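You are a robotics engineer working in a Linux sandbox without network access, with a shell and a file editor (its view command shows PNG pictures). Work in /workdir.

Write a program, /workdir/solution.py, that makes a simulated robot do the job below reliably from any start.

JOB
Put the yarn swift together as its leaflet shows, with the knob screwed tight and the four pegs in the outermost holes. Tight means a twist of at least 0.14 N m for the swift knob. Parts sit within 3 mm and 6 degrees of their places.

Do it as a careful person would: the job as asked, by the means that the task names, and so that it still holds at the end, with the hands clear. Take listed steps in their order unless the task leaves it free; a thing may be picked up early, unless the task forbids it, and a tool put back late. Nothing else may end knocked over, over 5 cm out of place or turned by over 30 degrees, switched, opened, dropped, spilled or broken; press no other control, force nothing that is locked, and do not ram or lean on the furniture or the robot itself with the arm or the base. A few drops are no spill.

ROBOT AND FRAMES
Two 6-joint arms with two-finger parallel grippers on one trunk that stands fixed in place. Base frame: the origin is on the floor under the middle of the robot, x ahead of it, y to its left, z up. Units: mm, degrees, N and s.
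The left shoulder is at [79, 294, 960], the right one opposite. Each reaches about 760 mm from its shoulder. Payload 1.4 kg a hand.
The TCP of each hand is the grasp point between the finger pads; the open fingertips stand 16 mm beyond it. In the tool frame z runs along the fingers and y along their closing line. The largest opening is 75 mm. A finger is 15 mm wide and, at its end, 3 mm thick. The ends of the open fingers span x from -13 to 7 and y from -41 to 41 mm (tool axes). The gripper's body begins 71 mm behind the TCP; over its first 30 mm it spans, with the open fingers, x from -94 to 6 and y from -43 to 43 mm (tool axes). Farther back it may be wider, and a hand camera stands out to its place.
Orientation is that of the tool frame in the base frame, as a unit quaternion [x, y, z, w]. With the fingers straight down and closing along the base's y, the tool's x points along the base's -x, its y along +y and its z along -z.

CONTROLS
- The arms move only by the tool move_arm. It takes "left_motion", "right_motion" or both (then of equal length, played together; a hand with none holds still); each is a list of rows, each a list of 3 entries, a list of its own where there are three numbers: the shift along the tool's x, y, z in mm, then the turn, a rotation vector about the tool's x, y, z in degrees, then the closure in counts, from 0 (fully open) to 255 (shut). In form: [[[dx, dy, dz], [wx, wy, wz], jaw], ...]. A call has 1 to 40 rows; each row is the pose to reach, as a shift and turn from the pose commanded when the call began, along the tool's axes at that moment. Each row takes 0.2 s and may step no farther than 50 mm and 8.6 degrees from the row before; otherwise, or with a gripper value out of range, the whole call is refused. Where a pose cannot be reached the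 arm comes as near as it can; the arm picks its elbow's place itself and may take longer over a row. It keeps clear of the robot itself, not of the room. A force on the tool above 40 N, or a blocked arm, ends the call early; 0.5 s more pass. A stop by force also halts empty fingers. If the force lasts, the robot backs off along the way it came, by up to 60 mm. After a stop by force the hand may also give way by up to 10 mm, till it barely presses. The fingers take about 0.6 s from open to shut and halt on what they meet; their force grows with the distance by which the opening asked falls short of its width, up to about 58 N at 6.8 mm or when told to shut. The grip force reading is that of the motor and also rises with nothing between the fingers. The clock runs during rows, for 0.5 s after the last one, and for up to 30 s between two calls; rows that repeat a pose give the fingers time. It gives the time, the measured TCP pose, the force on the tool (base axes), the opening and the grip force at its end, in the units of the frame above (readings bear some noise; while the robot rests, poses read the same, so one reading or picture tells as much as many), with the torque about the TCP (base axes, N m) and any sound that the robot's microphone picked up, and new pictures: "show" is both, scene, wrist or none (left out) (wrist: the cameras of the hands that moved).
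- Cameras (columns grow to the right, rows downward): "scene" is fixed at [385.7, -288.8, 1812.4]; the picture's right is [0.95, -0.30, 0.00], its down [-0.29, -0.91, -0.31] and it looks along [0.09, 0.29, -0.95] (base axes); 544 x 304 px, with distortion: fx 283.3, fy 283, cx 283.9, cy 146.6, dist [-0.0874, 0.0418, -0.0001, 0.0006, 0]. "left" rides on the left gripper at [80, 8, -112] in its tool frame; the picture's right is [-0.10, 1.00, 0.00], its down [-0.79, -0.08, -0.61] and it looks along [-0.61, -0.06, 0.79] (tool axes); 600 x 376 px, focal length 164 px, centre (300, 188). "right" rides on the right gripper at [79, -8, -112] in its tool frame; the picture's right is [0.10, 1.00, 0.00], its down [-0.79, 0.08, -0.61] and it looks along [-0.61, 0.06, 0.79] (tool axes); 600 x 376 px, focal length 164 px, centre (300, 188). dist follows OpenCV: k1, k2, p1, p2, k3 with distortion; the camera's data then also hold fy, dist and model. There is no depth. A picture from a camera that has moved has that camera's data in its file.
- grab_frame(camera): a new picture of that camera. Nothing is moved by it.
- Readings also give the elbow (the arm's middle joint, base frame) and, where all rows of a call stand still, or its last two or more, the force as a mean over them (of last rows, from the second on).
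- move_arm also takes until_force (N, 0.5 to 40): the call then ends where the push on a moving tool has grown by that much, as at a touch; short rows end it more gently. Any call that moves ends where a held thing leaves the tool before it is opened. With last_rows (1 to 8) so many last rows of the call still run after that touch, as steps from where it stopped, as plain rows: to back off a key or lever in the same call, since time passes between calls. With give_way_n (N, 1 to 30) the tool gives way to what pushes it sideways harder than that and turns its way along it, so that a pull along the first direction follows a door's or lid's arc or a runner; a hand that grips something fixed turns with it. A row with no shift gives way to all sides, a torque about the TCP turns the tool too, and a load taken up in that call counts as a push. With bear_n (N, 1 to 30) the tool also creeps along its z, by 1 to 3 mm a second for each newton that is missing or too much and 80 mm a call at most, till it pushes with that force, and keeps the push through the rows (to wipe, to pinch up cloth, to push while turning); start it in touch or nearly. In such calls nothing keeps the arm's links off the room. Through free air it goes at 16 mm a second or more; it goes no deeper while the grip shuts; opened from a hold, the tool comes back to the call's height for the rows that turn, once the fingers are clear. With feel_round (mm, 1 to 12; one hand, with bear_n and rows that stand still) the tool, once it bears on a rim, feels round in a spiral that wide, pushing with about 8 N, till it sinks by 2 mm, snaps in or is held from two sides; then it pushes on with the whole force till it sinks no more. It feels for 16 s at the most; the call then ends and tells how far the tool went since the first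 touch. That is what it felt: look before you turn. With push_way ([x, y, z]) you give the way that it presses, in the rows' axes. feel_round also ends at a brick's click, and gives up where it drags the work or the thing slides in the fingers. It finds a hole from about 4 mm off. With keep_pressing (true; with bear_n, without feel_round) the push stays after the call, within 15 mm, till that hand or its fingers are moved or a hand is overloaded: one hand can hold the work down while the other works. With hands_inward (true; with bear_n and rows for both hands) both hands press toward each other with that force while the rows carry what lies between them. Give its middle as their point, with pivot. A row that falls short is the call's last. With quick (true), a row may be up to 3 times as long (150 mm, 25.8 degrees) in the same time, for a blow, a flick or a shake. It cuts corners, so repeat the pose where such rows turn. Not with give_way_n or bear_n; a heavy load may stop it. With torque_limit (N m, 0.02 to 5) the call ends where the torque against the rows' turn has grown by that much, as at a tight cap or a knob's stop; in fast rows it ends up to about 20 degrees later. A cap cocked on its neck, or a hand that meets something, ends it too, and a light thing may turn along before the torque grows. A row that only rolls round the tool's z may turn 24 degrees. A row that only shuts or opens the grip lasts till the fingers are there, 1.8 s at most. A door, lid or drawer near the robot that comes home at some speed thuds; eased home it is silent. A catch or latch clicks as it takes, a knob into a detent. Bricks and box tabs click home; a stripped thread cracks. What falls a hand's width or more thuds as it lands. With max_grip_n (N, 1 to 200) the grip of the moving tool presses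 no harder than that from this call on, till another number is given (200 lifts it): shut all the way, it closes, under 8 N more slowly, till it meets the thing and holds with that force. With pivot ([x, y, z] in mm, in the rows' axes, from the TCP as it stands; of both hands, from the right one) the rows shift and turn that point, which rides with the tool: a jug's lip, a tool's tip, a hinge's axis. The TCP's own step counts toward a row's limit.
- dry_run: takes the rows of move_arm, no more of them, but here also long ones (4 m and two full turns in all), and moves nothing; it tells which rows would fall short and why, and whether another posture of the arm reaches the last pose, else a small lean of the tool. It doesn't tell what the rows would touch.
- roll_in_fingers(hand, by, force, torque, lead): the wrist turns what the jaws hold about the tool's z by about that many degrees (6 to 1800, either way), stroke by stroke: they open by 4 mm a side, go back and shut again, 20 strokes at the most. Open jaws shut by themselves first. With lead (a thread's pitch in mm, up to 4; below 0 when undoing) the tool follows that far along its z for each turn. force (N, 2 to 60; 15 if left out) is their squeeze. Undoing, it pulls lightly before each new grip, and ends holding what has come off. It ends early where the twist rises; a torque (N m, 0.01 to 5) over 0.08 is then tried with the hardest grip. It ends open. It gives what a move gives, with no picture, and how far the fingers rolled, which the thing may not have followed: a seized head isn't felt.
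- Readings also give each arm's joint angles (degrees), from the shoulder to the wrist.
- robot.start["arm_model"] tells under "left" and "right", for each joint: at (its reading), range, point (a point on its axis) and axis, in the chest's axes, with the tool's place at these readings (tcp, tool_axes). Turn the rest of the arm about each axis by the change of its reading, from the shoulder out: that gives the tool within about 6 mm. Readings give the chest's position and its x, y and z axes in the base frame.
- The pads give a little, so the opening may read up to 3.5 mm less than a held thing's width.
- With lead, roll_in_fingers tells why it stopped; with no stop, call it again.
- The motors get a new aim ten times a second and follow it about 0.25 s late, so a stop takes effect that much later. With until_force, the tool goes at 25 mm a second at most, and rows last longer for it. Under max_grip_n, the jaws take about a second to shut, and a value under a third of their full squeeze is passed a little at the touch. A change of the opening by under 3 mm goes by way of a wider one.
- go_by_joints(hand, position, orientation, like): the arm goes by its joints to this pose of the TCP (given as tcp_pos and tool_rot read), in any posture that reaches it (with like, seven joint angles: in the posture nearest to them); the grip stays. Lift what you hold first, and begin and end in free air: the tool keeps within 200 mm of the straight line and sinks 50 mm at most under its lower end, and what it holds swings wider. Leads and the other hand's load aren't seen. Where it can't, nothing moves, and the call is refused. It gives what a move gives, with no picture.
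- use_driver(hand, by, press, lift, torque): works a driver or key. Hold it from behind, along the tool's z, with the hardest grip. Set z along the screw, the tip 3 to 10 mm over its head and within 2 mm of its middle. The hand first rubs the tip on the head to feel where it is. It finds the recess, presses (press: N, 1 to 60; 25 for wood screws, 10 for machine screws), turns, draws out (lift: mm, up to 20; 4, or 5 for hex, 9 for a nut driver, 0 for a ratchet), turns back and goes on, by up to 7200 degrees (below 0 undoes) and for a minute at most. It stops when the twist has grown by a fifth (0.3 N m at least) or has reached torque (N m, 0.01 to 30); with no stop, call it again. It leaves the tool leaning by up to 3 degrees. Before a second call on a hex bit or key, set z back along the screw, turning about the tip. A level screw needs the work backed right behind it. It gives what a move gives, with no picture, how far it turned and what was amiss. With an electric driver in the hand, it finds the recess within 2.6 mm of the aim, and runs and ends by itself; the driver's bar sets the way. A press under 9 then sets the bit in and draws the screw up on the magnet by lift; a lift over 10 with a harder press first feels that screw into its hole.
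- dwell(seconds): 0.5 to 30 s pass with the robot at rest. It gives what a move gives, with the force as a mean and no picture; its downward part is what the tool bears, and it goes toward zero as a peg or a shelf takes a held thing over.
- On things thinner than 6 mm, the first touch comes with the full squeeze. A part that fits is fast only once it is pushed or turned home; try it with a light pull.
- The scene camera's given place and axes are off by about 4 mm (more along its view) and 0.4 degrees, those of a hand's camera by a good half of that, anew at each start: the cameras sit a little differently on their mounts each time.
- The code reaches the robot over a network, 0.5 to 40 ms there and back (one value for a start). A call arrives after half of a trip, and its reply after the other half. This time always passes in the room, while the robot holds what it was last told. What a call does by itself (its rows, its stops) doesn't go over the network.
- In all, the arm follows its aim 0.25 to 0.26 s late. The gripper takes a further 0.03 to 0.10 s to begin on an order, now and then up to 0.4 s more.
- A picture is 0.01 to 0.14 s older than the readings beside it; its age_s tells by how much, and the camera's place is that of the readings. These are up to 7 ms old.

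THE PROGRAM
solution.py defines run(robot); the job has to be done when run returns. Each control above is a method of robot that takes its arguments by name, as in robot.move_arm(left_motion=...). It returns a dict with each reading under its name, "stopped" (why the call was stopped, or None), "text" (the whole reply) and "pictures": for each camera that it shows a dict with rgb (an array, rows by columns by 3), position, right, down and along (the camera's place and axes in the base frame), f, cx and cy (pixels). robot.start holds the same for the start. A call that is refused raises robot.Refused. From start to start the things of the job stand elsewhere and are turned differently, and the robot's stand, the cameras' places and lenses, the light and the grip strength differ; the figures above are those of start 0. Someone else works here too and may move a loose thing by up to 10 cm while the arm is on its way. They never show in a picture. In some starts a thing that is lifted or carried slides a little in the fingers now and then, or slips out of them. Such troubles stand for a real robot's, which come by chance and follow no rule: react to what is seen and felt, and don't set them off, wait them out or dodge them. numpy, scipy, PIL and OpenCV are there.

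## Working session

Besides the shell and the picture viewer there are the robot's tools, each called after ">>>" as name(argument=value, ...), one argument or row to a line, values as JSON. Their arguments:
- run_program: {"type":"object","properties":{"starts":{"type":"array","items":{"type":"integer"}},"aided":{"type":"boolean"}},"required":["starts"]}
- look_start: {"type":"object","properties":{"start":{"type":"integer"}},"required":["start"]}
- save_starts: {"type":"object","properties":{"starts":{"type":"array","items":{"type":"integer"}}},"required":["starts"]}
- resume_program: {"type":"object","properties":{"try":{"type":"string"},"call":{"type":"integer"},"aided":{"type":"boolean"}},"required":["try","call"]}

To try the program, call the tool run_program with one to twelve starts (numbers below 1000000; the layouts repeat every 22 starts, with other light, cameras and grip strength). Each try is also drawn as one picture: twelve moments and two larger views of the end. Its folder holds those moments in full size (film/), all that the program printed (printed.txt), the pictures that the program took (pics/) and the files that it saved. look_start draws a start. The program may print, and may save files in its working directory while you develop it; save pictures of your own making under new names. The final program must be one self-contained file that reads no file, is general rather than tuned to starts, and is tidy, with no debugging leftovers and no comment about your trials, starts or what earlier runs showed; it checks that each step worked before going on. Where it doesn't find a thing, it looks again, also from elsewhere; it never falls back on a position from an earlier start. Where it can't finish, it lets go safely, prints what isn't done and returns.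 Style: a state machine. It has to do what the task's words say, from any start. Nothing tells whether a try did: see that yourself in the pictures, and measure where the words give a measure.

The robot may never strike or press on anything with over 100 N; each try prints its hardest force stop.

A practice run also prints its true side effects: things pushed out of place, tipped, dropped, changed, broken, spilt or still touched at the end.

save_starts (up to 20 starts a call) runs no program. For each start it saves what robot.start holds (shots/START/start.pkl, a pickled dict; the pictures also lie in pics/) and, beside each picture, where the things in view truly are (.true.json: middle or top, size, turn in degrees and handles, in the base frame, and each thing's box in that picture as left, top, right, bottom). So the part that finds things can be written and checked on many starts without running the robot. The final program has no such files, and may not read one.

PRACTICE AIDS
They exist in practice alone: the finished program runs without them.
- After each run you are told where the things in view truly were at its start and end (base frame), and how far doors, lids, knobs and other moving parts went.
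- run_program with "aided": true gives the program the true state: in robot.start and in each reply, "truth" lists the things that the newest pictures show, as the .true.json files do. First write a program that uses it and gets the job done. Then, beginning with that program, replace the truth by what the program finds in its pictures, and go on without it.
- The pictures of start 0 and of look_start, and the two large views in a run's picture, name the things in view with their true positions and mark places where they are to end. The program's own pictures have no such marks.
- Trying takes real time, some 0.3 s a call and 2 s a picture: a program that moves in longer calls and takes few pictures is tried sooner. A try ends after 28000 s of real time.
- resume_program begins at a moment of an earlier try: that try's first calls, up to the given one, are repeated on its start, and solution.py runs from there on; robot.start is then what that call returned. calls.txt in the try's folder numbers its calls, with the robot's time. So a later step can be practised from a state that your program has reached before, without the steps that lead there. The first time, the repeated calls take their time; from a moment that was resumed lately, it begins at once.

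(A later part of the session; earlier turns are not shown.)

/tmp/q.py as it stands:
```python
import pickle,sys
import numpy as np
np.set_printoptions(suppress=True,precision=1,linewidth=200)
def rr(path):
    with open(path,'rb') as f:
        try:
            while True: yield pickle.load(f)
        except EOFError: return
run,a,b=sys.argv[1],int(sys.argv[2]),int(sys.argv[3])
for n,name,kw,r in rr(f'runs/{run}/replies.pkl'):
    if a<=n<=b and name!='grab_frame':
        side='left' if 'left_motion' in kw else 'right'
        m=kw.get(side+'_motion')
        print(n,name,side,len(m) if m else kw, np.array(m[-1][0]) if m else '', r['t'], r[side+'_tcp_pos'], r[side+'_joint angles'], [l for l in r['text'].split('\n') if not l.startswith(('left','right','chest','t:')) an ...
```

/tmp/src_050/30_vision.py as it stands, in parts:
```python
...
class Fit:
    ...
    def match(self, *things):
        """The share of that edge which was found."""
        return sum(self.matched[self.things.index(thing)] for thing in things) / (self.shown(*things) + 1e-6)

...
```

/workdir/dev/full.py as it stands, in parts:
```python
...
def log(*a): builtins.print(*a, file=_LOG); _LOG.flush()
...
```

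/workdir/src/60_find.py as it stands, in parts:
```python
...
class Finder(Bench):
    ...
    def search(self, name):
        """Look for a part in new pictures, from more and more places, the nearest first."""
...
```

View /workdir/v/s.png

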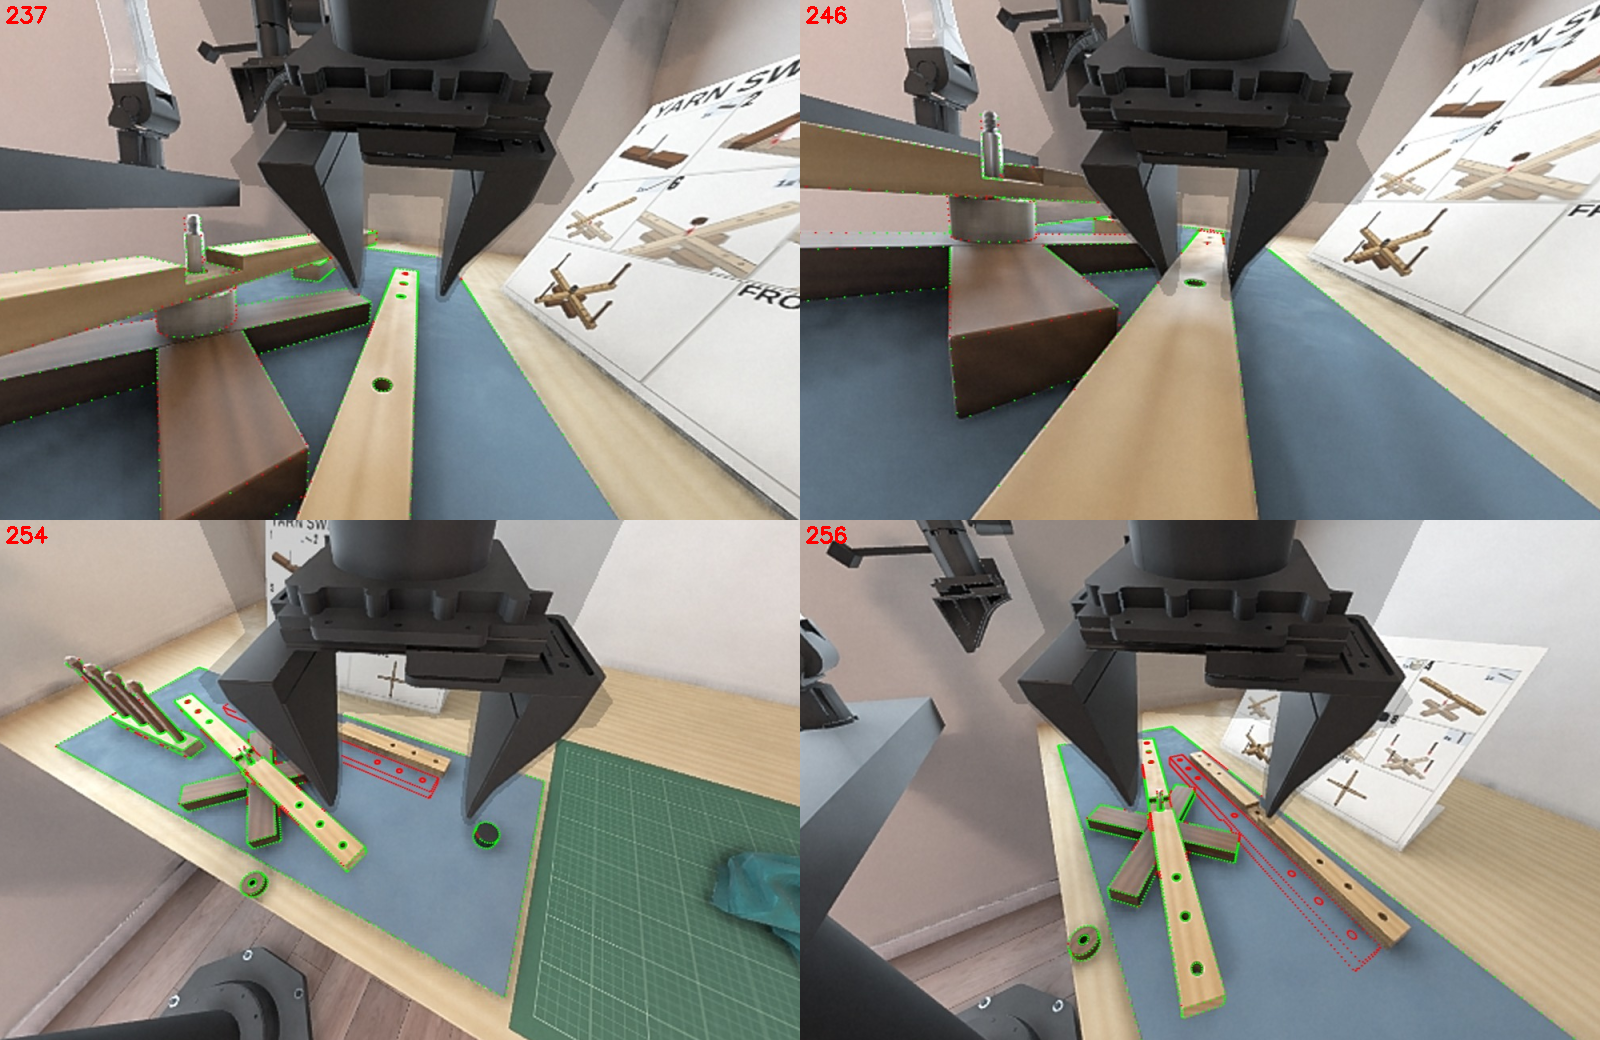

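```bash
cd /workdir; grep -n "peg" runs/050_start82/log.txt | head -3; sed -n '/fetch peg1/,$p' runs/050_start82/log.txt | cut -c1-200 | head -150
```

```text
318:== 458 t778.1 fetch peg1
319: 458   planned peg l c 0.2 off   0 z90 pitch 35 roll  0 seat57
320: 460 l pick      0.87 [475. 217. 926.] F[ 2. -1.  1.] w30.0 peg 0.71/42 [474.5 216.2 816. ] y-90.1 t0.2
== 458 t778.1 fetch peg1
 458   planned peg l c 0.2 off   0 z90 pitch 35 roll  0 seat57
 460 l pick      0.87 [475. 217. 926.] F[ 2. -1.  1.] w30.0 peg 0.71/42 [474.5 216.2 816. ] y-90.1 t0.2
 462 l pick      0.87 [474. 218. 904.] F[0. 1. 2.] w30.0 peg 0.70/45 [474.6 216.1 816. ] y-90.1 t0.2
 464 l pick      0.80 [475. 216. 844.] F[0. 0. 1.] w30.0 peg 0.73/54 [474.8 216.1 816. ] y-90.1 t0.2
 466 l pick      0.81 [474. 216. 843.] F[-1.  2.  2.] w13.7 peg 0.59/30 [474.9 216.  816. ] y-90.1 t0.2
== 466 t792.3 insert peg1
 469 l hover     0.86 [ 323. -104.  920.] F[-1.  2.  0.] w13.7 peg 0.97/31 [ 323.2 -104.1  893.8] y179.4 t0.7 miss[ 0.8 -0.3  0.1][-0.7  3.3 37.3]
 471 l hover     0.86 [ 324. -105.  908.] F[0. 1. 1.] w13.7 peg 0.97/31 [ 324.1 -105.4  882. ] y178.9 t0.3 miss[ 0.3 -0.3 -0.4][-1.4  1.1 25.4]
 473 l hover     0.86 [ 326. -103.  902.] F[0. 0. 0.] w13.7 peg 0.96/31 [ 325.7 -103.4  875.3] y179.2 t0.1 miss[ 0.2  0.1 -0. ][ 0.7  1.4 18.7]
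 475 l hover     0.85 [ 326. -104.  902.] F[-1.  3. -1.] w13.7 peg 0.97/31 [ 326.1 -104.2  875.6] y179.3 t0.2 miss[ 0.1 -0.1  0.1][ 0.6  0.4 18.9]
 478 l measure   0.84 [ 327. -107.  894.] F[ 0. -2. -1.] w13.7 upper 0.70/117 [469.4  34.2 800.4] y44.2 t0.9 miss[-0.4  1.   0.2][-1.5 -3.6 13.7]
 480 l measure   0.81 [ 326. -102.  894.] F[-0. -2.  0.] w13.7 upper 0.69/119 [469.4  34.4 800.4] y43.7 t0.5 miss[ 0.1 -0.3  0.7][ 1.  -0.5  8.9]
 482 l measure   0.82 [ 326. -104.  882.] F[1. 0. 1.] w13.7 upper 0.69/119 [469.2  34.1 800.4] y43.8 t0.5 miss[-0.6 -0.4 -0.1][ 0.4 -1.7 -2.3]
== 483 t819.1 verify peg1
 484 l verify    0.82 [ 325. -104.  882.] F[ 1. -1.  2.] w25.5 peg 0.93/55 [ 325.2 -104.1  857.4] y178.9 t0.4
== 485 t821.2 fetch peg2
 485   planned peg l c 0.2 off   0 z90 pitch 35 roll  0 seat21
 487 l pick      0.90 [473. 266. 926.] F[ 3. -1.  1.] w29.6 peg 0.85/41 [475.  266.1 816. ] y-90.1 t0.4
 489 l pick      0.91 [475. 267. 903.] F[ 1. -0.  2.] w29.6 peg 0.88/45 [475.1 266.  816. ] y-90.1 t0.4
 491 l pick      0.92 [475. 266. 844.] F[0. 0. 1.] w29.6 peg 0.81/55 [475.1 266.  816. ] y-90.1 t0.3
 493 l pick      0.91 [474. 266. 842.] F[-1.  1.  1.] w29.6 peg 0.85/54 [475.1 266.2 816. ] y-90.1 t0.3
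 495 l pick      0.93 [474. 266. 841.] F[-1.  0.  2.] w13.7 peg 0.95/29 [475.3 266.2 816. ] y-90.1 t0.3
== 495 t835.8 insert peg2
 498 l hover     0.87 [327. 174. 920.] F[ 2. -1. -1.] w13.7 peg 0.74/30 [328.9 174.3 894.7] y-90.3 t1.1 miss[ 0.2 -1.   0.1][ 3.1 -1.8 39. ]
 500 l hover     0.88 [327. 178. 904.] F[ 1. -2.  1.] w13.7 peg 0.98/29 [330.4 178.8 878. ] y-90.5 t1.5 miss[ 1.3 -0.1 -0.2][-0.1  4.  21.9]
 502 l hover     0.87 [325. 176. 901.] F[-2.  1. -1.] w13.3 peg 0.97/29 [327.9 177.6 875. ] y-90.5 t0.7 miss[ 0.3  0.4 -0.2][-1.7  0.5 18.7]
 504 l hover     0.88 [325. 177. 901.] F[-0. -0. -1.] w13.3 peg 0.96/28 [328.  178.1 875.6] y-90.2 t0.4 miss[-0.   0.3  0.1][-1.5  0.4 19.2]
 506 l hover     0.87 [325. 176. 903.] F[ 1. -2. -1.] w13.3 peg 0.97/29 [328.2 176.4 877.7] y-90.1 t0.1 miss[-0.2 -0.2  0.2][-0.2 -0.4 21.3]
 509 l measure   0.87 [325. 175. 889.] F[-4.  2. -1.] w13.3 lower 0.86/145 [469.4  34.9 800.1] y-45.0 t1.7 miss[-0.1  1.8 -0.5][-0.6 -0.4 13.2]
 511 l measure   0.86 [324. 176. 889.] F[-2.  2. -0.] w13.3 lower 0.85/146 [469.3  34.6 800.1] y-45.1 t1.7 miss[-0.3  2.2  0.1][-1.6 -0.7 13.2]
 513 l measure   0.86 [328. 175. 889.] F[-2.  1. -1.] w13.3 lower 0.83/147 [469.3  35.3 800.1] y-44.9 t1.5 miss[ 0.2  1.7 -0.2][ 2.4  1.6 12.8]
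 515 l measure   0.87 [324. 174. 890.] F[-2.  2.  0.] w13.3 lower 0.86/140 [469.3  35.1 800.1] y-44.4 t1.4 miss[ 0.   1.5 -0.8][-0.2  0.3 13. ]
 517 l hover     0.87 [323. 174. 904.] F[ 1.  0. -2.] w13.3 peg 0.93/28 [326.1 175.2 878.5] y-90.1 t0.6 miss[ 0.3 -0.6 -0.6][-0.   0.1 22.2]
 520 l measure   0.86 [323. 175. 890.] F[-2.  2. -0.] w13.3 lower 0.86/143 [469.2  35.5 800.1] y-44.2 t1.4 miss[-0.2  1.6 -0.2][-0.8  0.1 13. ]
 522 l measure   0.86 [322. 174. 889.] F[-3.  1. -1.] w13.3 lower 0.84/143 [469.2  35.3 800.1] y-44.0 t1.6 miss[ 0.   1.7 -0.2][-0.4  0.1 12.8]
 524 l measure   0.87 [324. 174. 890.] F[-2.  2. -0.] w13.3 lower 0.84/144 [469.2  36.  800.1] y-44.0 t1.4 miss[-0.   1.8  0.1][ 0.8  1.  12.6]
 526 l measure   0.86 [321. 171. 890.] F[-2.  2. -1.] w13.3 lower 0.88/139 [469.1  34.9 800.1] y-43.6 t1.4 miss[ 0.   1.6 -0.4][-0.3 -1.  12.9]
 528 l hover     0.88 [320. 171. 905.] F[-0.  0. -1.] w13.3 peg 0.91/29 [322.9 172.3 878.9] y-89.0 t0.3 miss[ 0.3 -0.2 -0.2][-0.8 -1.6 22.7]
 530 l hover     0.88 [322. 170. 908.] F[-2.  1. -1.] w13.3 peg 0.94/27 [324.6 170.8 882.2] y-88.9 t0.3 miss[-0.1 -0.3 -0.2][ 2.1 -2.3 25.9]
 532 l hover     0.87 [322. 173. 902.] F[ 1. -1.  1.] w13.3 peg 0.92/28 [324.4 173.5 875.9] y-88.8 t0.2 miss[-0.1 -0.2 -0. ][-0.2 -0.3 19.5]
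 535 l measure   0.85 [323. 173. 891.] F[-2.  2. -0.] w13.3 lower 0.86/142 [469.1  35.8 800.1] y-43.7 t1.1 miss[ 0.   1.1 -0. ][ 0.6  1.2 12.9]
 537 l measure   0.84 [320. 173. 890.] F[-2.  2. -0.] w13.3 lower 0.86/140 [468.9  34.5 800.1] y-43.6 t1.5 miss[-0.   1.6 -0.2][-1.7  0.2 13. ]
 539 l measure   0.85 [322. 172. 889.] F[-1.  2. -1.] w13.3 lower 0.85/143 [469.2  35.4 800.1] y-43.4 t1.5 miss[-0.2  1.8 -0. ][ 0.5  0.5 12.8]
 541 l measure   0.85 [319. 170. 890.] F[-1.  2. -0.] w13.3 lower 0.90/140 [469.1  35.6 800.1] y-43.1 t1.3 miss[ 0.4  1.4 -0.3][-0.2 -0.5 12.8]
!! 541 peg2/insert: the peg does not go into its hole ['plug']
== 541 t903.7 recover peg2
== 541 t903.7 insert peg2
 542 l measure   0.85 [319. 170. 890.] F[-1.  2. -0.] w13.3 lower 0.86/140 [469.   35.6 800.1] y-43.0 t1.2 miss[ 0.3  1.4 -0.3][-0.2 -0.5 12.5]
 544 l hover     0.87 [319. 171. 905.] F[-0. -0. -2.] w13.3 peg 0.92/29 [322.1 172.1 879.1] y-88.3 t0.5 miss[ 0.5 -0.3 -0.1][-0.4 -1.1 22.9]
 547 l measure   0.84 [320. 173. 890.] F[-2.  1.  0.] w13.3 lower 0.87/140 [469.   35.6 800.1] y-43.2 t1.5 miss[-0.4  1.5 -0.1][-1.   0.1 13.1]
 549 l measure   0.84 [320. 171. 891.] F[-2.  2. -1.] w13.3 lower 0.88/141 [468.9  35.4 800.1] y-42.9 t1.1 miss[-0.1  1.3 -0.1][-0.2  0.4 12.6]
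 551 l measure   0.84 [321. 171. 890.] F[-2.  2. -0.] w13.3 lower 0.86/142 [469.   36.3 800.1] y-42.8 t1.3 miss[-0.1  1.4 -0.1][ 0.7  1.1 12.2]
 553 l measure   0.83 [318. 171. 890.] F[-2.  2.  0.] w13.3 lower 0.84/142 [468.9  35.5 800.1] y-42.7 t1.3 miss[0.4 1.7 0. ][-2.   0.5 12.6]
 555 l hover     0.86 [319. 171. 906.] F[-1. -1. -1.] w13.3 peg 0.94/28 [321.3 172.2 879.9] y-87.7 t0.5 miss[0.5 0.1 0.3][-1.6 -0.3 23.6]
 557 l hover     0.88 [320. 169. 908.] F[ 0. -1. -2.] w13.3 peg 0.92/29 [322.9 170.4 881.9] y-88.0 t0.1 miss[-0.  -0.2 -0. ][ 1.4 -1.1 25.5]
 559 l hover     0.86 [319. 170. 903.] F[ 1. -1.  1.] w13.3 peg 0.92/28 [322.1 171.3 877.6] y-88.0 t0.3 miss[ 0.1 -0.3 -0.1][ 0.2 -0.6 21.2]
 562 l measure   0.84 [320. 171. 890.] F[-2.  2. -0.] w13.3 lower 0.86/144 [468.9  35.4 800.1] y-42.8 t1.3 miss[-0.3  1.5 -0.1][-0.5  0.6 12.8]
 564 l measure   0.83 [320. 171. 890.] F[-2.  2. -1.] w13.3 lower 0.86/142 [468.9  35.4 800.1] y-42.7 t1.6 miss[0.1 2.  0. ][-0.5  0.9 13. ]
 566 l measure   0.84 [320. 171. 890.] F[-1.  2. -0.] w13.3 lower 0.85/140 [469.   36.2 800.1] y-42.4 t1.3 miss[ 0.   1.6 -0.3][-0.1  1.4 12.4]
 568 l measure   0.83 [317. 168. 890.] F[-2.  2. -1.] w13.3 lower 0.86/139 [468.8  35.3 800.1] y-42.1 t1.3 miss[ 0.3  1.5 -0.3][-0.2 -0.2 12.7]
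 570 l hover     0.86 [317. 168. 905.] F[ 0.  1. -1.] w13.3 peg 0.96/29 [319.  169.2 878.9] y-87.3 t0.4 miss[ 0.1  0.3 -0.1][-1.5 -1.5 22.6]
 572 l hover     0.86 [318. 167. 908.] F[ 0. -1. -2.] w13.3 peg 0.93/28 [320.4 168.2 882.2] y-87.3 t0.2 miss[ 0.1 -0.3 -0.2][ 1.2 -1.6 25.9]
 574 l hover     0.86 [319. 170. 904.] F[ 0. -1.  1.] w13.3 peg 0.96/29 [321.7 171.3 878.2] y-87.0 t0.2 miss[-0.  -0.3  0.1][ 0.2  1.4 21.8]
 576 l hover     0.85 [319. 171. 901.] F[-1.  1.  1.] w13.3 peg 0.97/27 [321.  171.8 875. ] y-87.1 t0.4 miss[-0.2  0.3  0.1][-1.4  1.3 18.5]
 578 l hover     0.84 [317. 168. 901.] F[-1. -1. -1.] w13.3 peg 0.97/28 [319.5 169.4 875. ] y-87.4 t0.3 miss[-0.1  0.2 -0.1][-0.9 -1.2 18.6]
 582 l measure   0.83 [317. 169. 890.] F[-2.  2. -0.] w13.3 lower 0.86/139 [468.8  35.6 800.1] y-41.9 t1.4 miss[-0.1  1.7 -0.4][-0.7  0.6 12.7]
 584 l measure   0.83 [317. 168. 889.] F[-1.  0.  1.] w13.3 lower 0.85/145 [468.8  35.8 800.1] y-41.7 t1.5 miss[-0.2  1.7 -0.1][-0.1  0.3 12.7]
 586 l measure   0.83 [316. 168. 889.] F[-2.  2.  1.] w13.3 lower 0.87/140 [468.9  35.5 800.1] y-41.7 t1.5 miss[-0.1  2.  -0.2][-1.8  0.  12.7]
 588 l measure   0.84 [317. 166. 890.] F[-2.  2. -0.] w13.3 lower 0.86/143 [468.8  35.9 800.1] y-41.5 t1.3 miss[-0.1  1.5 -0.2][ 1.3 -1.1 12.7]
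!! 588 peg2/insert: the peg does not go into its hole ['plug']
== 588 t968.0 recover peg2
== 589 t969.9 verify peg2
 590 l verify    0.75 [317. 165. 890.] F[-2.  3. -1.] w25.5 peg 0.00/53 [318.  166.7 856.2] y-86.0 t0.0
 591 l verify    0.78 [317. 165. 890.] F[-2.  3. -1.] w25.5 peg 0.13/40 [315.4 170.5 859.2] y-86.0 t1.9
!! 591 peg2/verify: the peg is not where it was ['sight']
== 591 t969.9 recover peg2
 595 l overlook  0.84 [415. 314. 969.] F[-2. -1. -2.] w74.9
 597 l overlook  0.80 [433. 215. 948.] F[2. 0. 1.] w74.9
 598 l regain    0.80 [433. 215. 948.] F[2. 0. 1.] w74.9 base 0.80/22 [469.8  34.6 759. ] y-46.5 t0.0
 600 l overlook  0.89 [415. 313. 968.] F[-4. -0. -2.] w74.9
 602 l overlook  0.87 [434. 213. 947.] F[ 3. -1.  2.] w74.9
 603   find peg2 False 
 605 l overlook  0.85 [363. 224. 990.] F[ 1. -0.  0.] w74.9
 606   find peg2 False 
 608 l overlook  0.88 [407. 286. 949.] F[-4.  1. -1.] w74.9
 609   find peg2 False 
 612 r overlook  0.90 [ 413. -267.  970.] F[-4. -0. -1.] w74.9
 613   find peg2 False 
 615 r overlook  0.92 [ 435. -167.  946.] F[4. 1. 1.] w74.9
 616   find peg2 False 
 618 r overlook  0.88 [ 361. -177.  989.] F[-2. -0. -2.] w74.9
 619   find peg2 False 
 621 r overlook  0.88 [ 388. -250.  949.] F[-2. -1. -0.] w74.9
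 622   find peg2 False 
!! 622 peg2/recover: the peg2 is not to be found ['regain', 'search']
== 622 t1024.7 recover peg2
== 622 t1024.7 fetch peg2
 625 l overlook  0.89 [415. 315. 970.] F[-4. -0. -2.] w74.9
 627 l overlook  0.87 [434. 214. 946.] F[ 2. -0.  1.] w74.9
 628   find peg2 False 
 630 l overlook  0.85 [364. 224. 990.] F[2. 0. 2.] w74.9
 631   find peg2 False 
 633 l overlook  0.87 [407. 286. 949.] F[-4. -0. -1.] w74.9
 634   find peg2 False 
 637 r overlook  0.91 [ 414. -266.  970.] F[-4. -0. -1.] w74.9
 638   find peg2 False 
 640 r overlook  0.91 [ 434. -167.  947.] F[ 1. -0.  1.] w74.9
 641   find peg2 False 
 643 r overlook  0.88 [ 362. -177.  990.] F[ 2. -0. -1.] w74.9
 644   find peg2 False 
 646 r overlook  0.87 [ 386. -250.  950.] F[-3.  0. -1.] w74.9
 647   find peg2 False 
!! 647 peg2/fetch: the peg2 is not to be found ['search']
== 647 t1071.2 recover peg2
== 647 t1071.2 fetch peg2
 650 l overlook  0.90 [415. 314. 969.] F[1. 1. 0.] w74.9
 652 l overlook  0.86 [433. 214. 948.] F[ 3. -1.  0.] w74.9
 653   find peg2 False 
 655 l overlook  0.85 [362. 224. 990.] F[-1.  0. -2.] w74.9
 656   find peg2 False 
 658 l overlook  0.89 [407. 287. 948.] F[-3. -1. -1.] w74.9
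 659   find peg2 False 
 662 r overlook  0.90 [ 415. -268.  969.] F[-3. -1. -2.] w74.9
 663   find peg2 False 
 665 r overlook  0.90 [ 434. -166.  946.] F[4. 1. 0.] w74.9
 666   find peg2 False 
 668 r overlook  0.87 [ 364. -177.  991.] F[ 1.  0. -1.] w74.9
 669   find peg2 False 
 671 r overlook  0.88 [ 386. -251.  949.] F[-3. -0. -1.] w74.9
 672   find peg2 False 
!! 672 peg2/fetch: the peg2 is not to be found ['search']
== 672 t1115.8 recover peg2
== 672 t1115.8 fetch peg2
 675 l overlook  0.89 [413. 314. 969.] F[-4.  1. -2.] w74.9
 677 l overlook  0.86 [434. 214. 947.] F[ 3. -1.  2.] w74.9
 678   find peg2 False 
 680 l overlook  0.86 [363. 224. 990.] F[ 2. -0. -0.] w74.9
 681   find peg2 False 
 683 l overlook  0.90 [405. 285. 949.] F[-3.  0. -2.] w74.9
 684   find peg2 False 
 687 r overlook  0.89 [ 416. -267.  970.] F[-4. -1. -1.] w74.9
 688   find peg2 False 
 690 r overlook  0.91 [ 434. -166.  946.] F[3. 0. 0.] w74.9
 691   find peg2 False 
 693 r overlook  0.87 [ 363. -176.  991.] F[ 2.  0. -1.] w74.9
 694   find peg2 False 
 696 r overlook  0.89 [ 385. -251.  949.] F[-4. -0. -0.] w74.9
 697   find peg2 False 
!! 697 peg2/fetch: the peg2 is not to be found ['search']
```

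```bash
cd /workdir; cat > /tmp/pegs.py <<'E'
import sys,glob,re
for f in sorted(glob.glob(f'runs/{sys.argv[1]}_start*/log.txt')):
    o=''
    for l in open(f):
        m=re.match(r'== \d+ t\S+ insert (peg\d)',l)
        if m: o+=f'\n  {m[1]}: '
        if ' measure ' in l and 'miss' in l:
            t=re.search(r' t([\d.]+) miss\[(.*?)\]\[(.*?)\]',l)
            F=re.search(r'F\[(.*?)\]',l)[1].split()
            kind=re.search(r'w[\d.]+ (\w)',l)[1]
            p=[float(v) for v in t[3].split()]
            o+=f'{kind}{p[2]:.0f}/t{t[1]}/({p[0]:.0f},{p[1]:.0f})/F{F[2].strip(".")} '
        if ' hover ' in l and o.endswith(' ') and 'peg' in l and not o.endswith(': '): o+='^'
    print(f.split('/')[1],o[:900])
E
python /tmp/pegs.py 049; python /tmp/pegs.py 050 | cut -c1-300
```

```text
049_start61 
  peg1: u10/t0.1/(-0,0)/F-1 u-2/t0.9/(0,0)/F1 
  peg2: l6/t0.3/(0,-0)/F1 l-0/t0.6/(0,0)/F1 
  peg3: l11/t0.2/(-0,0)/F-0 l-0/t0.7/(0,0)/F1 
  peg4: u6/t0.0/(1,-0)/F-1 u-0/t0.5/(-1,-1)/F2 
049_start62 
  peg1: l9/t0.2/(0,-0)/F-1 l0/t1.0/(0,-0)/F2 
  peg2: u8/t0.3/(-0,0)/F-0 u0/t1.1/(0,0)/F0 
  peg3: l11/t0.5/(0,1)/F-0 l-0/t0.3/(-0,0)/F2 
  peg4: u13/t0.1/(1,-0)/F-1 u11/t0.6/(0,-0)/F-0 u1/t0.3/(-1,0)/F2 
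049_start63 
  peg1: u7/t0.3/(1,-0)/F-1 u-0/t1.1/(-0,0)/F2 
  peg2: l7/t0.5/(0,1)/F0 l-1/t0.9/(0,1)/F0 
  peg3: l10/t0.4/(-1,0)/F-1 l-0/t0.7/(-0,0)/F1 
  peg4: u3/t0.1/(0,-0)/F-2 u1/t0.0/(-0,-0)/F1 
049_start64 
  peg1: l7/t0.4/(0,0)/F-0 l-1/t0.1/(0,1)/F2 
  peg2: u10/t0.3/(-1,1)/F0 u-1/t0.4/(-0,-0)/F1 
  peg3: l6/t0.3/(-1,-0)/F-1 l-0/t0.3/(1,1)/F0 
  peg4: u0/t1.0/(-0,-0)/F-1 u-1/t0.1/(-0,-0)/F-0 
049_start65 
  peg1: l8/t0.5/(0,1)/F-0 l-2/t0.0/(1,1)/F2 
  peg2: u10/t0.1/(-1,0)/F-0 u1/t1.1/(0,0)/F0 
  peg3: l16/t1.5/(-1,2)/F0 l16/t1.9/(-0,4)/F1 l16/t1.7/(-0,2)/F-0 l7/t0.2/(-0,-0)/F-1 l-0/t0.1/(0,-0)/F1 
  peg4: u4/t0.2/(2,-1)/F-1 u1/t0.2/(1,-0)/F-0 
049_start66 
  peg1: l8/t0.6/(0,2)/F1 l-2/t0.3/(1,1)/F1 
  peg2: u9/t0.5/(-0,-1)/F-0 u0/t1.2/(-0,1)/F1 
  peg3: l7/t0.2/(0,1)/F0 l-1/t0.9/(1,1)/F1 
  peg4: u7/t0.3/(1,-0)/F1 u0/t0.4/(0,0)/F2 
049_start67 
  peg1: u9/t0.2/(-1,1)/F-1 u-1/t0.6/(0,0)/F2 
  peg2: l7/t0.4/(-0,-0)/F-0 l-0/t0.2/(-0,0)/F2 
  peg3: l9/t0.4/(0,0)/F-0 l-0/t1.0/(0,0)/F2 
  peg4: u7/t0.1/(0,0)/F-0 u0/t0.1/(-0,-0)/F-1 
049_start68 
  peg1: u8/t0.2/(2,0)/F-2 u1/t1.7/(1,1)/F1 
  peg2: l8/t0.6/(0,1)/F1 l-0/t1.0/(0,0)/F1 
  peg3: l12/t0.4/(1,1)/F0 l-1/t0.5/(0,0)/F1 
  peg4: u11/t0.1/(0,-0)/F0 u1/t0.0/(0,-0)/F0 
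049_start69 
  peg1: u10/t0.1/(-0,-0)/F-1 u-1/t0.5/(0,-0)/F1 
  peg2: u8/t0.2/(-0,0)/F-1 u1/t0.2/(-0,-0)/F1 
  peg3: l7/t0.7/(-1,1)/F-1 l-1/t1.0/(0,1)/F2 
  peg4: l10/t0.3/(-0,0)/F-1 l-2/t0.4/(1,0)/F1 
049_start70 
  peg1: u7/t0.1/(-1,1)/F-1 u-2/t0.3/(-0,0)/F2 
  peg2: l7/t0.7/(1,1)/F0 l-1/t0.1/(0,1)/F0 
  peg3: l11/t0.2/(-0,0)/F0 l-0/t0.7/(0,-0)/F1 
  peg4: u6/t0.0/(2,0)/F-0 u0/t0.5/(1,0)/F1 
049_start71 
  peg1: u9/t0.2/(-1,0)/F0 u-0/t1.0/(0,-0)/F1 
  peg2: l8/t0.4/(-0,0)/F0 l-0/t0.2/(-0,-0)/F1 
  peg3: l16/t0.7/(2,2)/F0 l10/t0.3/(-0,0)/F0 l-0/t0.1/(-0,0)/F2 
  peg4: u4/t0.2/(0,-1)/F-1 u0/t0.3/(0,-0)/F2 
049_start81 
  peg1: u7/t0.1/(-0,0)/F-1 u-0/t0.9/(-0,-1)/F1 
  peg2: l6/t0.5/(0,-0)/F-1 l-0/t0.2/(0,0)/F1 
  peg3: l15/t1.3/(-1,3)/F0 l10/t0.3/(0,0)/F0 l-0/t0.1/(1,0)/F1 
  peg4: u7/t1.1/(-0,0)/F-1 u0/t0.2/(-0,0)/F1 
050_start72 
050_start73 
  peg1: l8/t0.4/(0,1)/F0 l-2/t0.2/(0,1)/F1 
  peg2: u11/t0.2/(-1,-1)/F0 u1/t1.3/(1,-0)/F1 
  peg3: l11/t0.6/(-1,-0)/F-1 l-0/t0.1/(0,0)/F-0 
  peg4: u4/t0.2/(1,-0)/F-1 u0/t0.2/(-0,-0)/F-0 
050_start74 
050_start75 
  peg1: u10/t0.1/(-1,1)/F0 u-2/t0.8/(-0,0)/F1 
  peg2: l6/t0.6/(0,0)/F-1 l-1/t0.4/(0,0)/F1 
  peg3: l16/t1.0/(-2,2)/F-1 l16/t0.9/(-2,2)/F0 l10/t0.2/(-0,0)/F-0 l0/t0.8/(-0,0)/F3 
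  peg4: u3/t0.1/(2,0)/F-0 u-0/t0.3/(-0,-0)/F2 
050_start76 
050_start77 
050_start78 
050_start79 
  peg1: l8/t0.3/(0,1)/F0 l-1/t0.4/(0,0)/F1 
  peg2: u8/t0.5/(-1,0)/F-1 u1/t1.4/(-1,0)/F2 
  peg3: l8/t0.8/(-0,-0)/F-1 l3/t0.3/(-0,-0)/F2 
  peg4: u10/t0.2/(0,0)/F-0 u1/t0.1/(-0,0)/F1 
050_start80 
  peg1: u7/t0.3/(1,-0)/F-1 u0/t1.2/(0,-0)/F2 
  peg2: l6/t0.5/(0,0)/F1 l-1/t0.7/(0,1)/F2 
  peg3: l12/t0.3/(0,1)/F-0 l8/t0.4/(0,1)/F0 l-1/t0.2/(0,0)/F1 
  peg4: u16/t0.7/(-3,2)/F0 u9/t0.2/(1,-0)/F-1 u-0/t0.2/(1,0)/F2 
050_start82 
  peg1: u14/t0.9/(-2,-4)/F-1 u9/t0.5/(1,-0)/F0 u-2/t0.5/(0,-2)/F1 
  peg2: l13/t1.7/(-1,-0)/F-1 l13/t1.7/(-2,-1)/F-0 l13/t1.5/(2,2)/F-1 l13/t1.4/(-0,0)/F0 ^l13/t1.4/(-1,0)/F-0 l13/t1.6/(-0,0)/F-1 l13/t1.4/(1,1)/F-0 l13/t1.4/(-0,-1)/F-1 ^l13/t1.1/(1,1)/F-0 l13/t1.5/(-2,0)/F-0 l13/t1.5/(0,0)/F-1 l13/t1.3/(-0,-0)/F-0 
  peg2: l12/t1.2/(-0,-0)/F-0 ^l13/t1.5/(-1,0)/F0 l13/t1.1/(-0,0)/F-1 l12/t1.3/(1,1)/F-0 l13/t1.3/(-2,0)/F0 ^l13/t1.3/(-0,1)/F-0 l13/t1.6/(-0,1)/F-1 l12/t1.3/(-0,1)/F-0 l13/t1.3/(-0,-0)/F-1 ^l13/t1.4/(-1,1)/F-0 l13/t1.5/(-0,0)/F1 l13/t1.5/(-2,0)/F1 l13/t1.3/(1,-1)/F-0 
050_start83 
  peg1: u9/t0.2/(-1,-0)/F-1 u0/t1.2/(-0,-0)/F2 
  peg2: l10/t0.8/(-0,2)/F-0 l-1/t0.2/(-0,1)/F0 
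  peg3: l8/t0.4/(-0,0)/F-0 l0/t0.2/(-0,1)/F0 
  peg4: u4/t0.1/(1,0)/F-1 u-0/t0.1/(-0,-1)/F1 
050_start84 
  peg1: l10/t0.1/(0,0)/F1 l-0/t0.8/(0,1)/F1 
  peg2: u8/t0.2/(1,0)/F-2 u-0/t0.6/(0,-0)/F2 
  peg3: l12/t0.4/(1,1)/F-1 l6/t0.7/(0,0)/F0 l-0/t0.1/(0,0)/F1 
  peg4: u10/t0.1/(-0,0)/F1 u0/t0.6/(0,-0)/F1 
```

```bash
cd /workdir; sed -n '/verify peg3/,$p' runs/050_start73/log.txt | cut -c1-200 | head -75; python /tmp/q.py 050_start73 680 690 | cut -c1-260
```

```text
== 624 t1094.0 verify peg3
 625 l verify    0.98 [ 420. -170.  883.] F[-2.  4.  0.] w25.7 peg 1.00/59 [ 420.  -169.2  857. ] y165.6 t0.2
== 626 t1096.2 fetch peg4
 626   planned peg l c 2.7 off   1 z89 pitch 60 roll  0 seat 2
 628 l pick      0.96 [471. 354. 926.] F[-0.  0.  2.] w29.8 peg 0.95/44 [472.9 355.9 816. ] y-90.1 t0.1
 630 l pick      0.91 [473. 355. 904.] F[ 0. -1.  0.] w29.8 peg 0.94/61 [472.9 355.9 816. ] y-90.1 t0.1
 632 l pick      0.96 [473. 356. 842.] F[1. 0. 1.] w29.8 peg 1.00/66 [472.8 356.1 816. ] y-90.0 t0.1
 634 l pick      0.89 [473. 355. 842.] F[-0. -1.  2.] w14.6 peg 1.00/42 [473.7 355.1 816. ] y-90.1 t0.1
== 634 t1110.5 insert peg4
 637 l hover     0.80 [664. -23. 922.] F[-4.  3. -0.] w14.6 peg 0.98/49 [664.1 -23.3 896.8] y-163.4 t0.9 miss[-0.3 -0.8  1. ][ 0.1 -3.9 39.8]
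 639 l hover     0.85 [661. -25. 904.] F[ 5. -2.  1.] w14.6 peg 1.00/49 [661.8 -25.9 877.9] y-164.2 t0.6 miss[-0.1 -0.6  0.3][ 1.5 -0.6 21. ]
 641 l hover     0.87 [661. -26. 902.] F[ 3. -2. -0.] w14.6 peg 1.00/49 [661.3 -26.3 876. ] y-164.4 t0.6 miss[-0.3 -0.5  0.2][ 1.8 -0.8 19.2]
 643 l hover     0.86 [661. -27. 904.] F[ 4. -2.  1.] w14.6 peg 1.00/49 [662.1 -28.2 878. ] y-164.9 t0.3 miss[ 0.   0.3 -0.4][ 0.1  2.1 21.3]
 645 l hover     0.89 [661. -26. 902.] F[-2.  2.  0.] w14.6 peg 1.00/49 [662.1 -27.1 876.6] y-164.9 t0.1 miss[ 0.  -0.  -0.4][ 0.4  1.4 19.9]
 649 l measure   0.93 [663. -24. 886.] F[ 5. -3. -1.] w14.6 upper 0.82/58 [469.2  24.5 800.7] y165.8 t0.2 miss[-0.2 -0.7  0. ][ 0.7 -0.5  4. ]
 651 l measure   0.90 [662. -24. 882.] F[ 5. -2. -0.] w14.6 upper 0.76/57 [469.3  24.3 800.7] y165.7 t0.2 miss[-0.   0.3  0.2][-0.3 -0.4  0.2]
== 652 t1136.0 verify peg4
 653 l verify    0.93 [662. -24. 882.] F[ 3. -2. -0.] w25.7 peg 1.00/67 [663.2 -24.5 856.6] y-164.2 t0.0
== 654 t1138.2 inspect inspection
 656 l turn_arms 0.94 [394.  43. 853.] F[ 0. -1.  1.] w45.6 lower 0.95/145 [469.3  24.8 800.3] y-104.4 t0.1
 658 l turn_arms 0.92 [394.  43. 832.] F[-0.  0.  1.] w45.6 lower 0.95/134 [469.1  24.8 800.3] y-104.4 t0.1
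 665 l turn_arms 0.76 [417.  81. 845.] F[-0. -0. -2.] w44.0 lower 0.86/133 [470.   24.9 800.3] y-128.7 t0.1
 665   turn_arms -32 skew -7.7
 667 l turn_arms 0.86 [404. -59. 856.] F[ 1. -0.  0.] w45.9 lower 0.88/69 [469.8  23.9 800.3] y-113.9 t0.1
 669 l turn_arms 0.76 [428. -75. 832.] F[-2.  2.  0.] w45.9 lower 0.84/79 [470.   24.2 800.3] y-115.1 t0.1
 676 l turn_arms 0.79 [411. -65. 845.] F[-0.  0. -2.] w44.0 lower 0.59/71 [470.2  23.2 800.3] y-119.4 t0.2
 676   turn_arms -8 skew -0.3
 678 l overlook  0.87 [414. 307. 970.] F[ 5. -0.  1.] w75.0
 680 l overlook  0.82 [433. 208. 947.] F[ 4. -1.  1.] w75.0
 683 r overlook  0.79 [ 412. -275.  970.] F[-4. -1. -1.] w74.7
 685 r overlook  0.71 [ 430. -172.  947.] F[1. 1. 1.] w74.7
!! 685 inspection/inspect: the arms do not lie over the feet []
== 685 t1202.2 recover inspection
 686   back_off TEXT ['heard: thud']
== 687 t1206.8 inspect inspection
 690 l turn_arms 0.85 [400.  57. 853.] F[-6.  6. -1.] w45.9 lower 0.97/141 [469.9  24.  800.3] y-116.2 t0.1
 692 l turn_arms 0.83 [400.  57. 832.] F[0. 0. 1.] w45.9 lower 0.93/131 [469.9  24.1 800.3] y-116.2 t0.2
 699 l turn_arms 0.81 [418.  82. 848.] F[-1. -0. -1.] w44.0 lower 0.80/143 [469.2  24.3 800.3] y-137.7 t0.3
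 699   turn_arms -23 skew 1.2
 701 l overlook  0.85 [412. 306. 971.] F[ 4. -1.  1.] w75.0
 703 l overlook  0.87 [433. 208. 948.] F[ 3. -0.  1.] w75.0
 706 r overlook  0.77 [ 412. -274.  971.] F[-4. -2. -1.] w74.7
 708 r overlook  0.78 [ 432. -171.  946.] F[4. 1. 0.] w74.7
!! 708 inspection/inspect: the peg3 does not show in its place []
== 708 t1246.1 recover inspection
== 708 t1246.1 inspect inspection
 711 l overlook  0.84 [412. 307. 968.] F[-4. -1. -1.] w75.0
 713 l overlook  0.87 [433. 208. 947.] F[ 4. -1.  1.] w75.0
 716 r overlook  0.77 [ 413. -273.  969.] F[-4. -1. -0.] w74.7
 718 r overlook  0.79 [ 432. -172.  946.] F[3. 1. 0.] w74.7
!! 718 inspection/inspect: the peg3 does not show in its place []
== 718 t1267.8 recover inspection
== 718 t1267.8 inspect inspection
 721 l overlook  0.84 [412. 307. 968.] F[-4.  1. -1.] w75.0
 723 l overlook  0.86 [432. 209. 946.] F[4. 0. 1.] w75.0
 726 r overlook  0.78 [ 412. -273.  970.] F[-3. -2. -1.] w74.7
 728 r overlook  0.80 [ 432. -171.  946.] F[4. 0. 2.] w74.7
!! 728 inspection/inspect: the peg3 does not show in its place []
== 728 t1290.0 recover inspection
== 728 t1290.0 inspect inspection
 731 l overlook  0.85 [412. 308. 969.] F[-3.  0. -1.] w75.0
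 733 l overlook  0.86 [432. 207. 946.] F[4. 0. 0.] w75.0
 736 r overlook  0.78 [ 412. -274.  970.] F[-2. -1. -1.] w74.7
 738 r overlook  0.79 [ 432. -172.  946.] F[2. 1. 1.] w74.7
!! 738 inspection/inspect: the peg3 does not show in its place []
== 738 t1311.2 recover inspection
== 738 t1311.2 inspect inspection
 741 l overlook  0.85 [413. 306. 968.] F[-3. -1. -2.] w75.0
 743 l overlook  0.87 [433. 208. 946.] F[ 3. -1.  0.] w75.0
 746 r overlook  0.78 [ 412. -274.  970.] F[-3. -1. -2.] w74.7
 748 r overlook  0.79 [ 432. -172.  946.] F[4. 1. 2.] w74.7
!! 748 inspection/inspect: the peg3 does not show in its place []
== 748 t1332.3 recover inspection
== 748 t1332.3 inspect inspection
 751 l overlook  0.85 [412. 307. 969.] F[-3. -0. -2.] w75.0
681 move_arm left 13 [ 241.9    7.7 -128.8] 1195.3 [285.3, 425.9, 973.3] [-27.2, -4.3, 0.0, 109.3, 64.3, 86.5, -26.1] [] {'stopped': None}
682 move_arm right 14 [-82.9 265.1   4.1] 1198.7 [413.9, -275.2, 970.5] [7.2, 28.4, 0.0, 71.3, 80.5, 92.2, -17.5] [] {'stopped': None}
684 move_arm right 12 [-63.6  88.3  18.4] 1202.2 [435.0, -169.8, 947.4] [18.9, 19.3, 0.0, 88.9, 54.8, 80.0, -39.2] [] {'stopped': None}
686 move_arm right 4 [0. 0. 0.] 1205.0 [434.9, -169.8, 947.3] [18.9, 19.3, 0.0, 88.9, 54.8, 80.0, -39.2] ['heard: thud'] {'stopped': None, 'heard': 'thud'}
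687 move_arm right 6 [-19.2  -4.  -56.2] 1206.8 [433.9, -170.7, 1007.2] [18.8, 19.9, 0.0, 74.4, 69.0, 80.0, -39.3] [] {'stopped': None}
688 move_arm right 18 [367.6   0.  -95.5] 1211.1 [247.8, -494.7, 974.4] [-42.4, 0.7, 0.0, 104.4, 66.5, 90.3, -21.9] [] {'stopped': None}
689 move_arm left 19 [ -83.8 -390.9  129.3] 1215.6 [396.6, 45.8, 854.5] [35.4, 44.4, 0.0, 71.3, 61.2, 89.0, 12.4] [] {'stopped': None}
```

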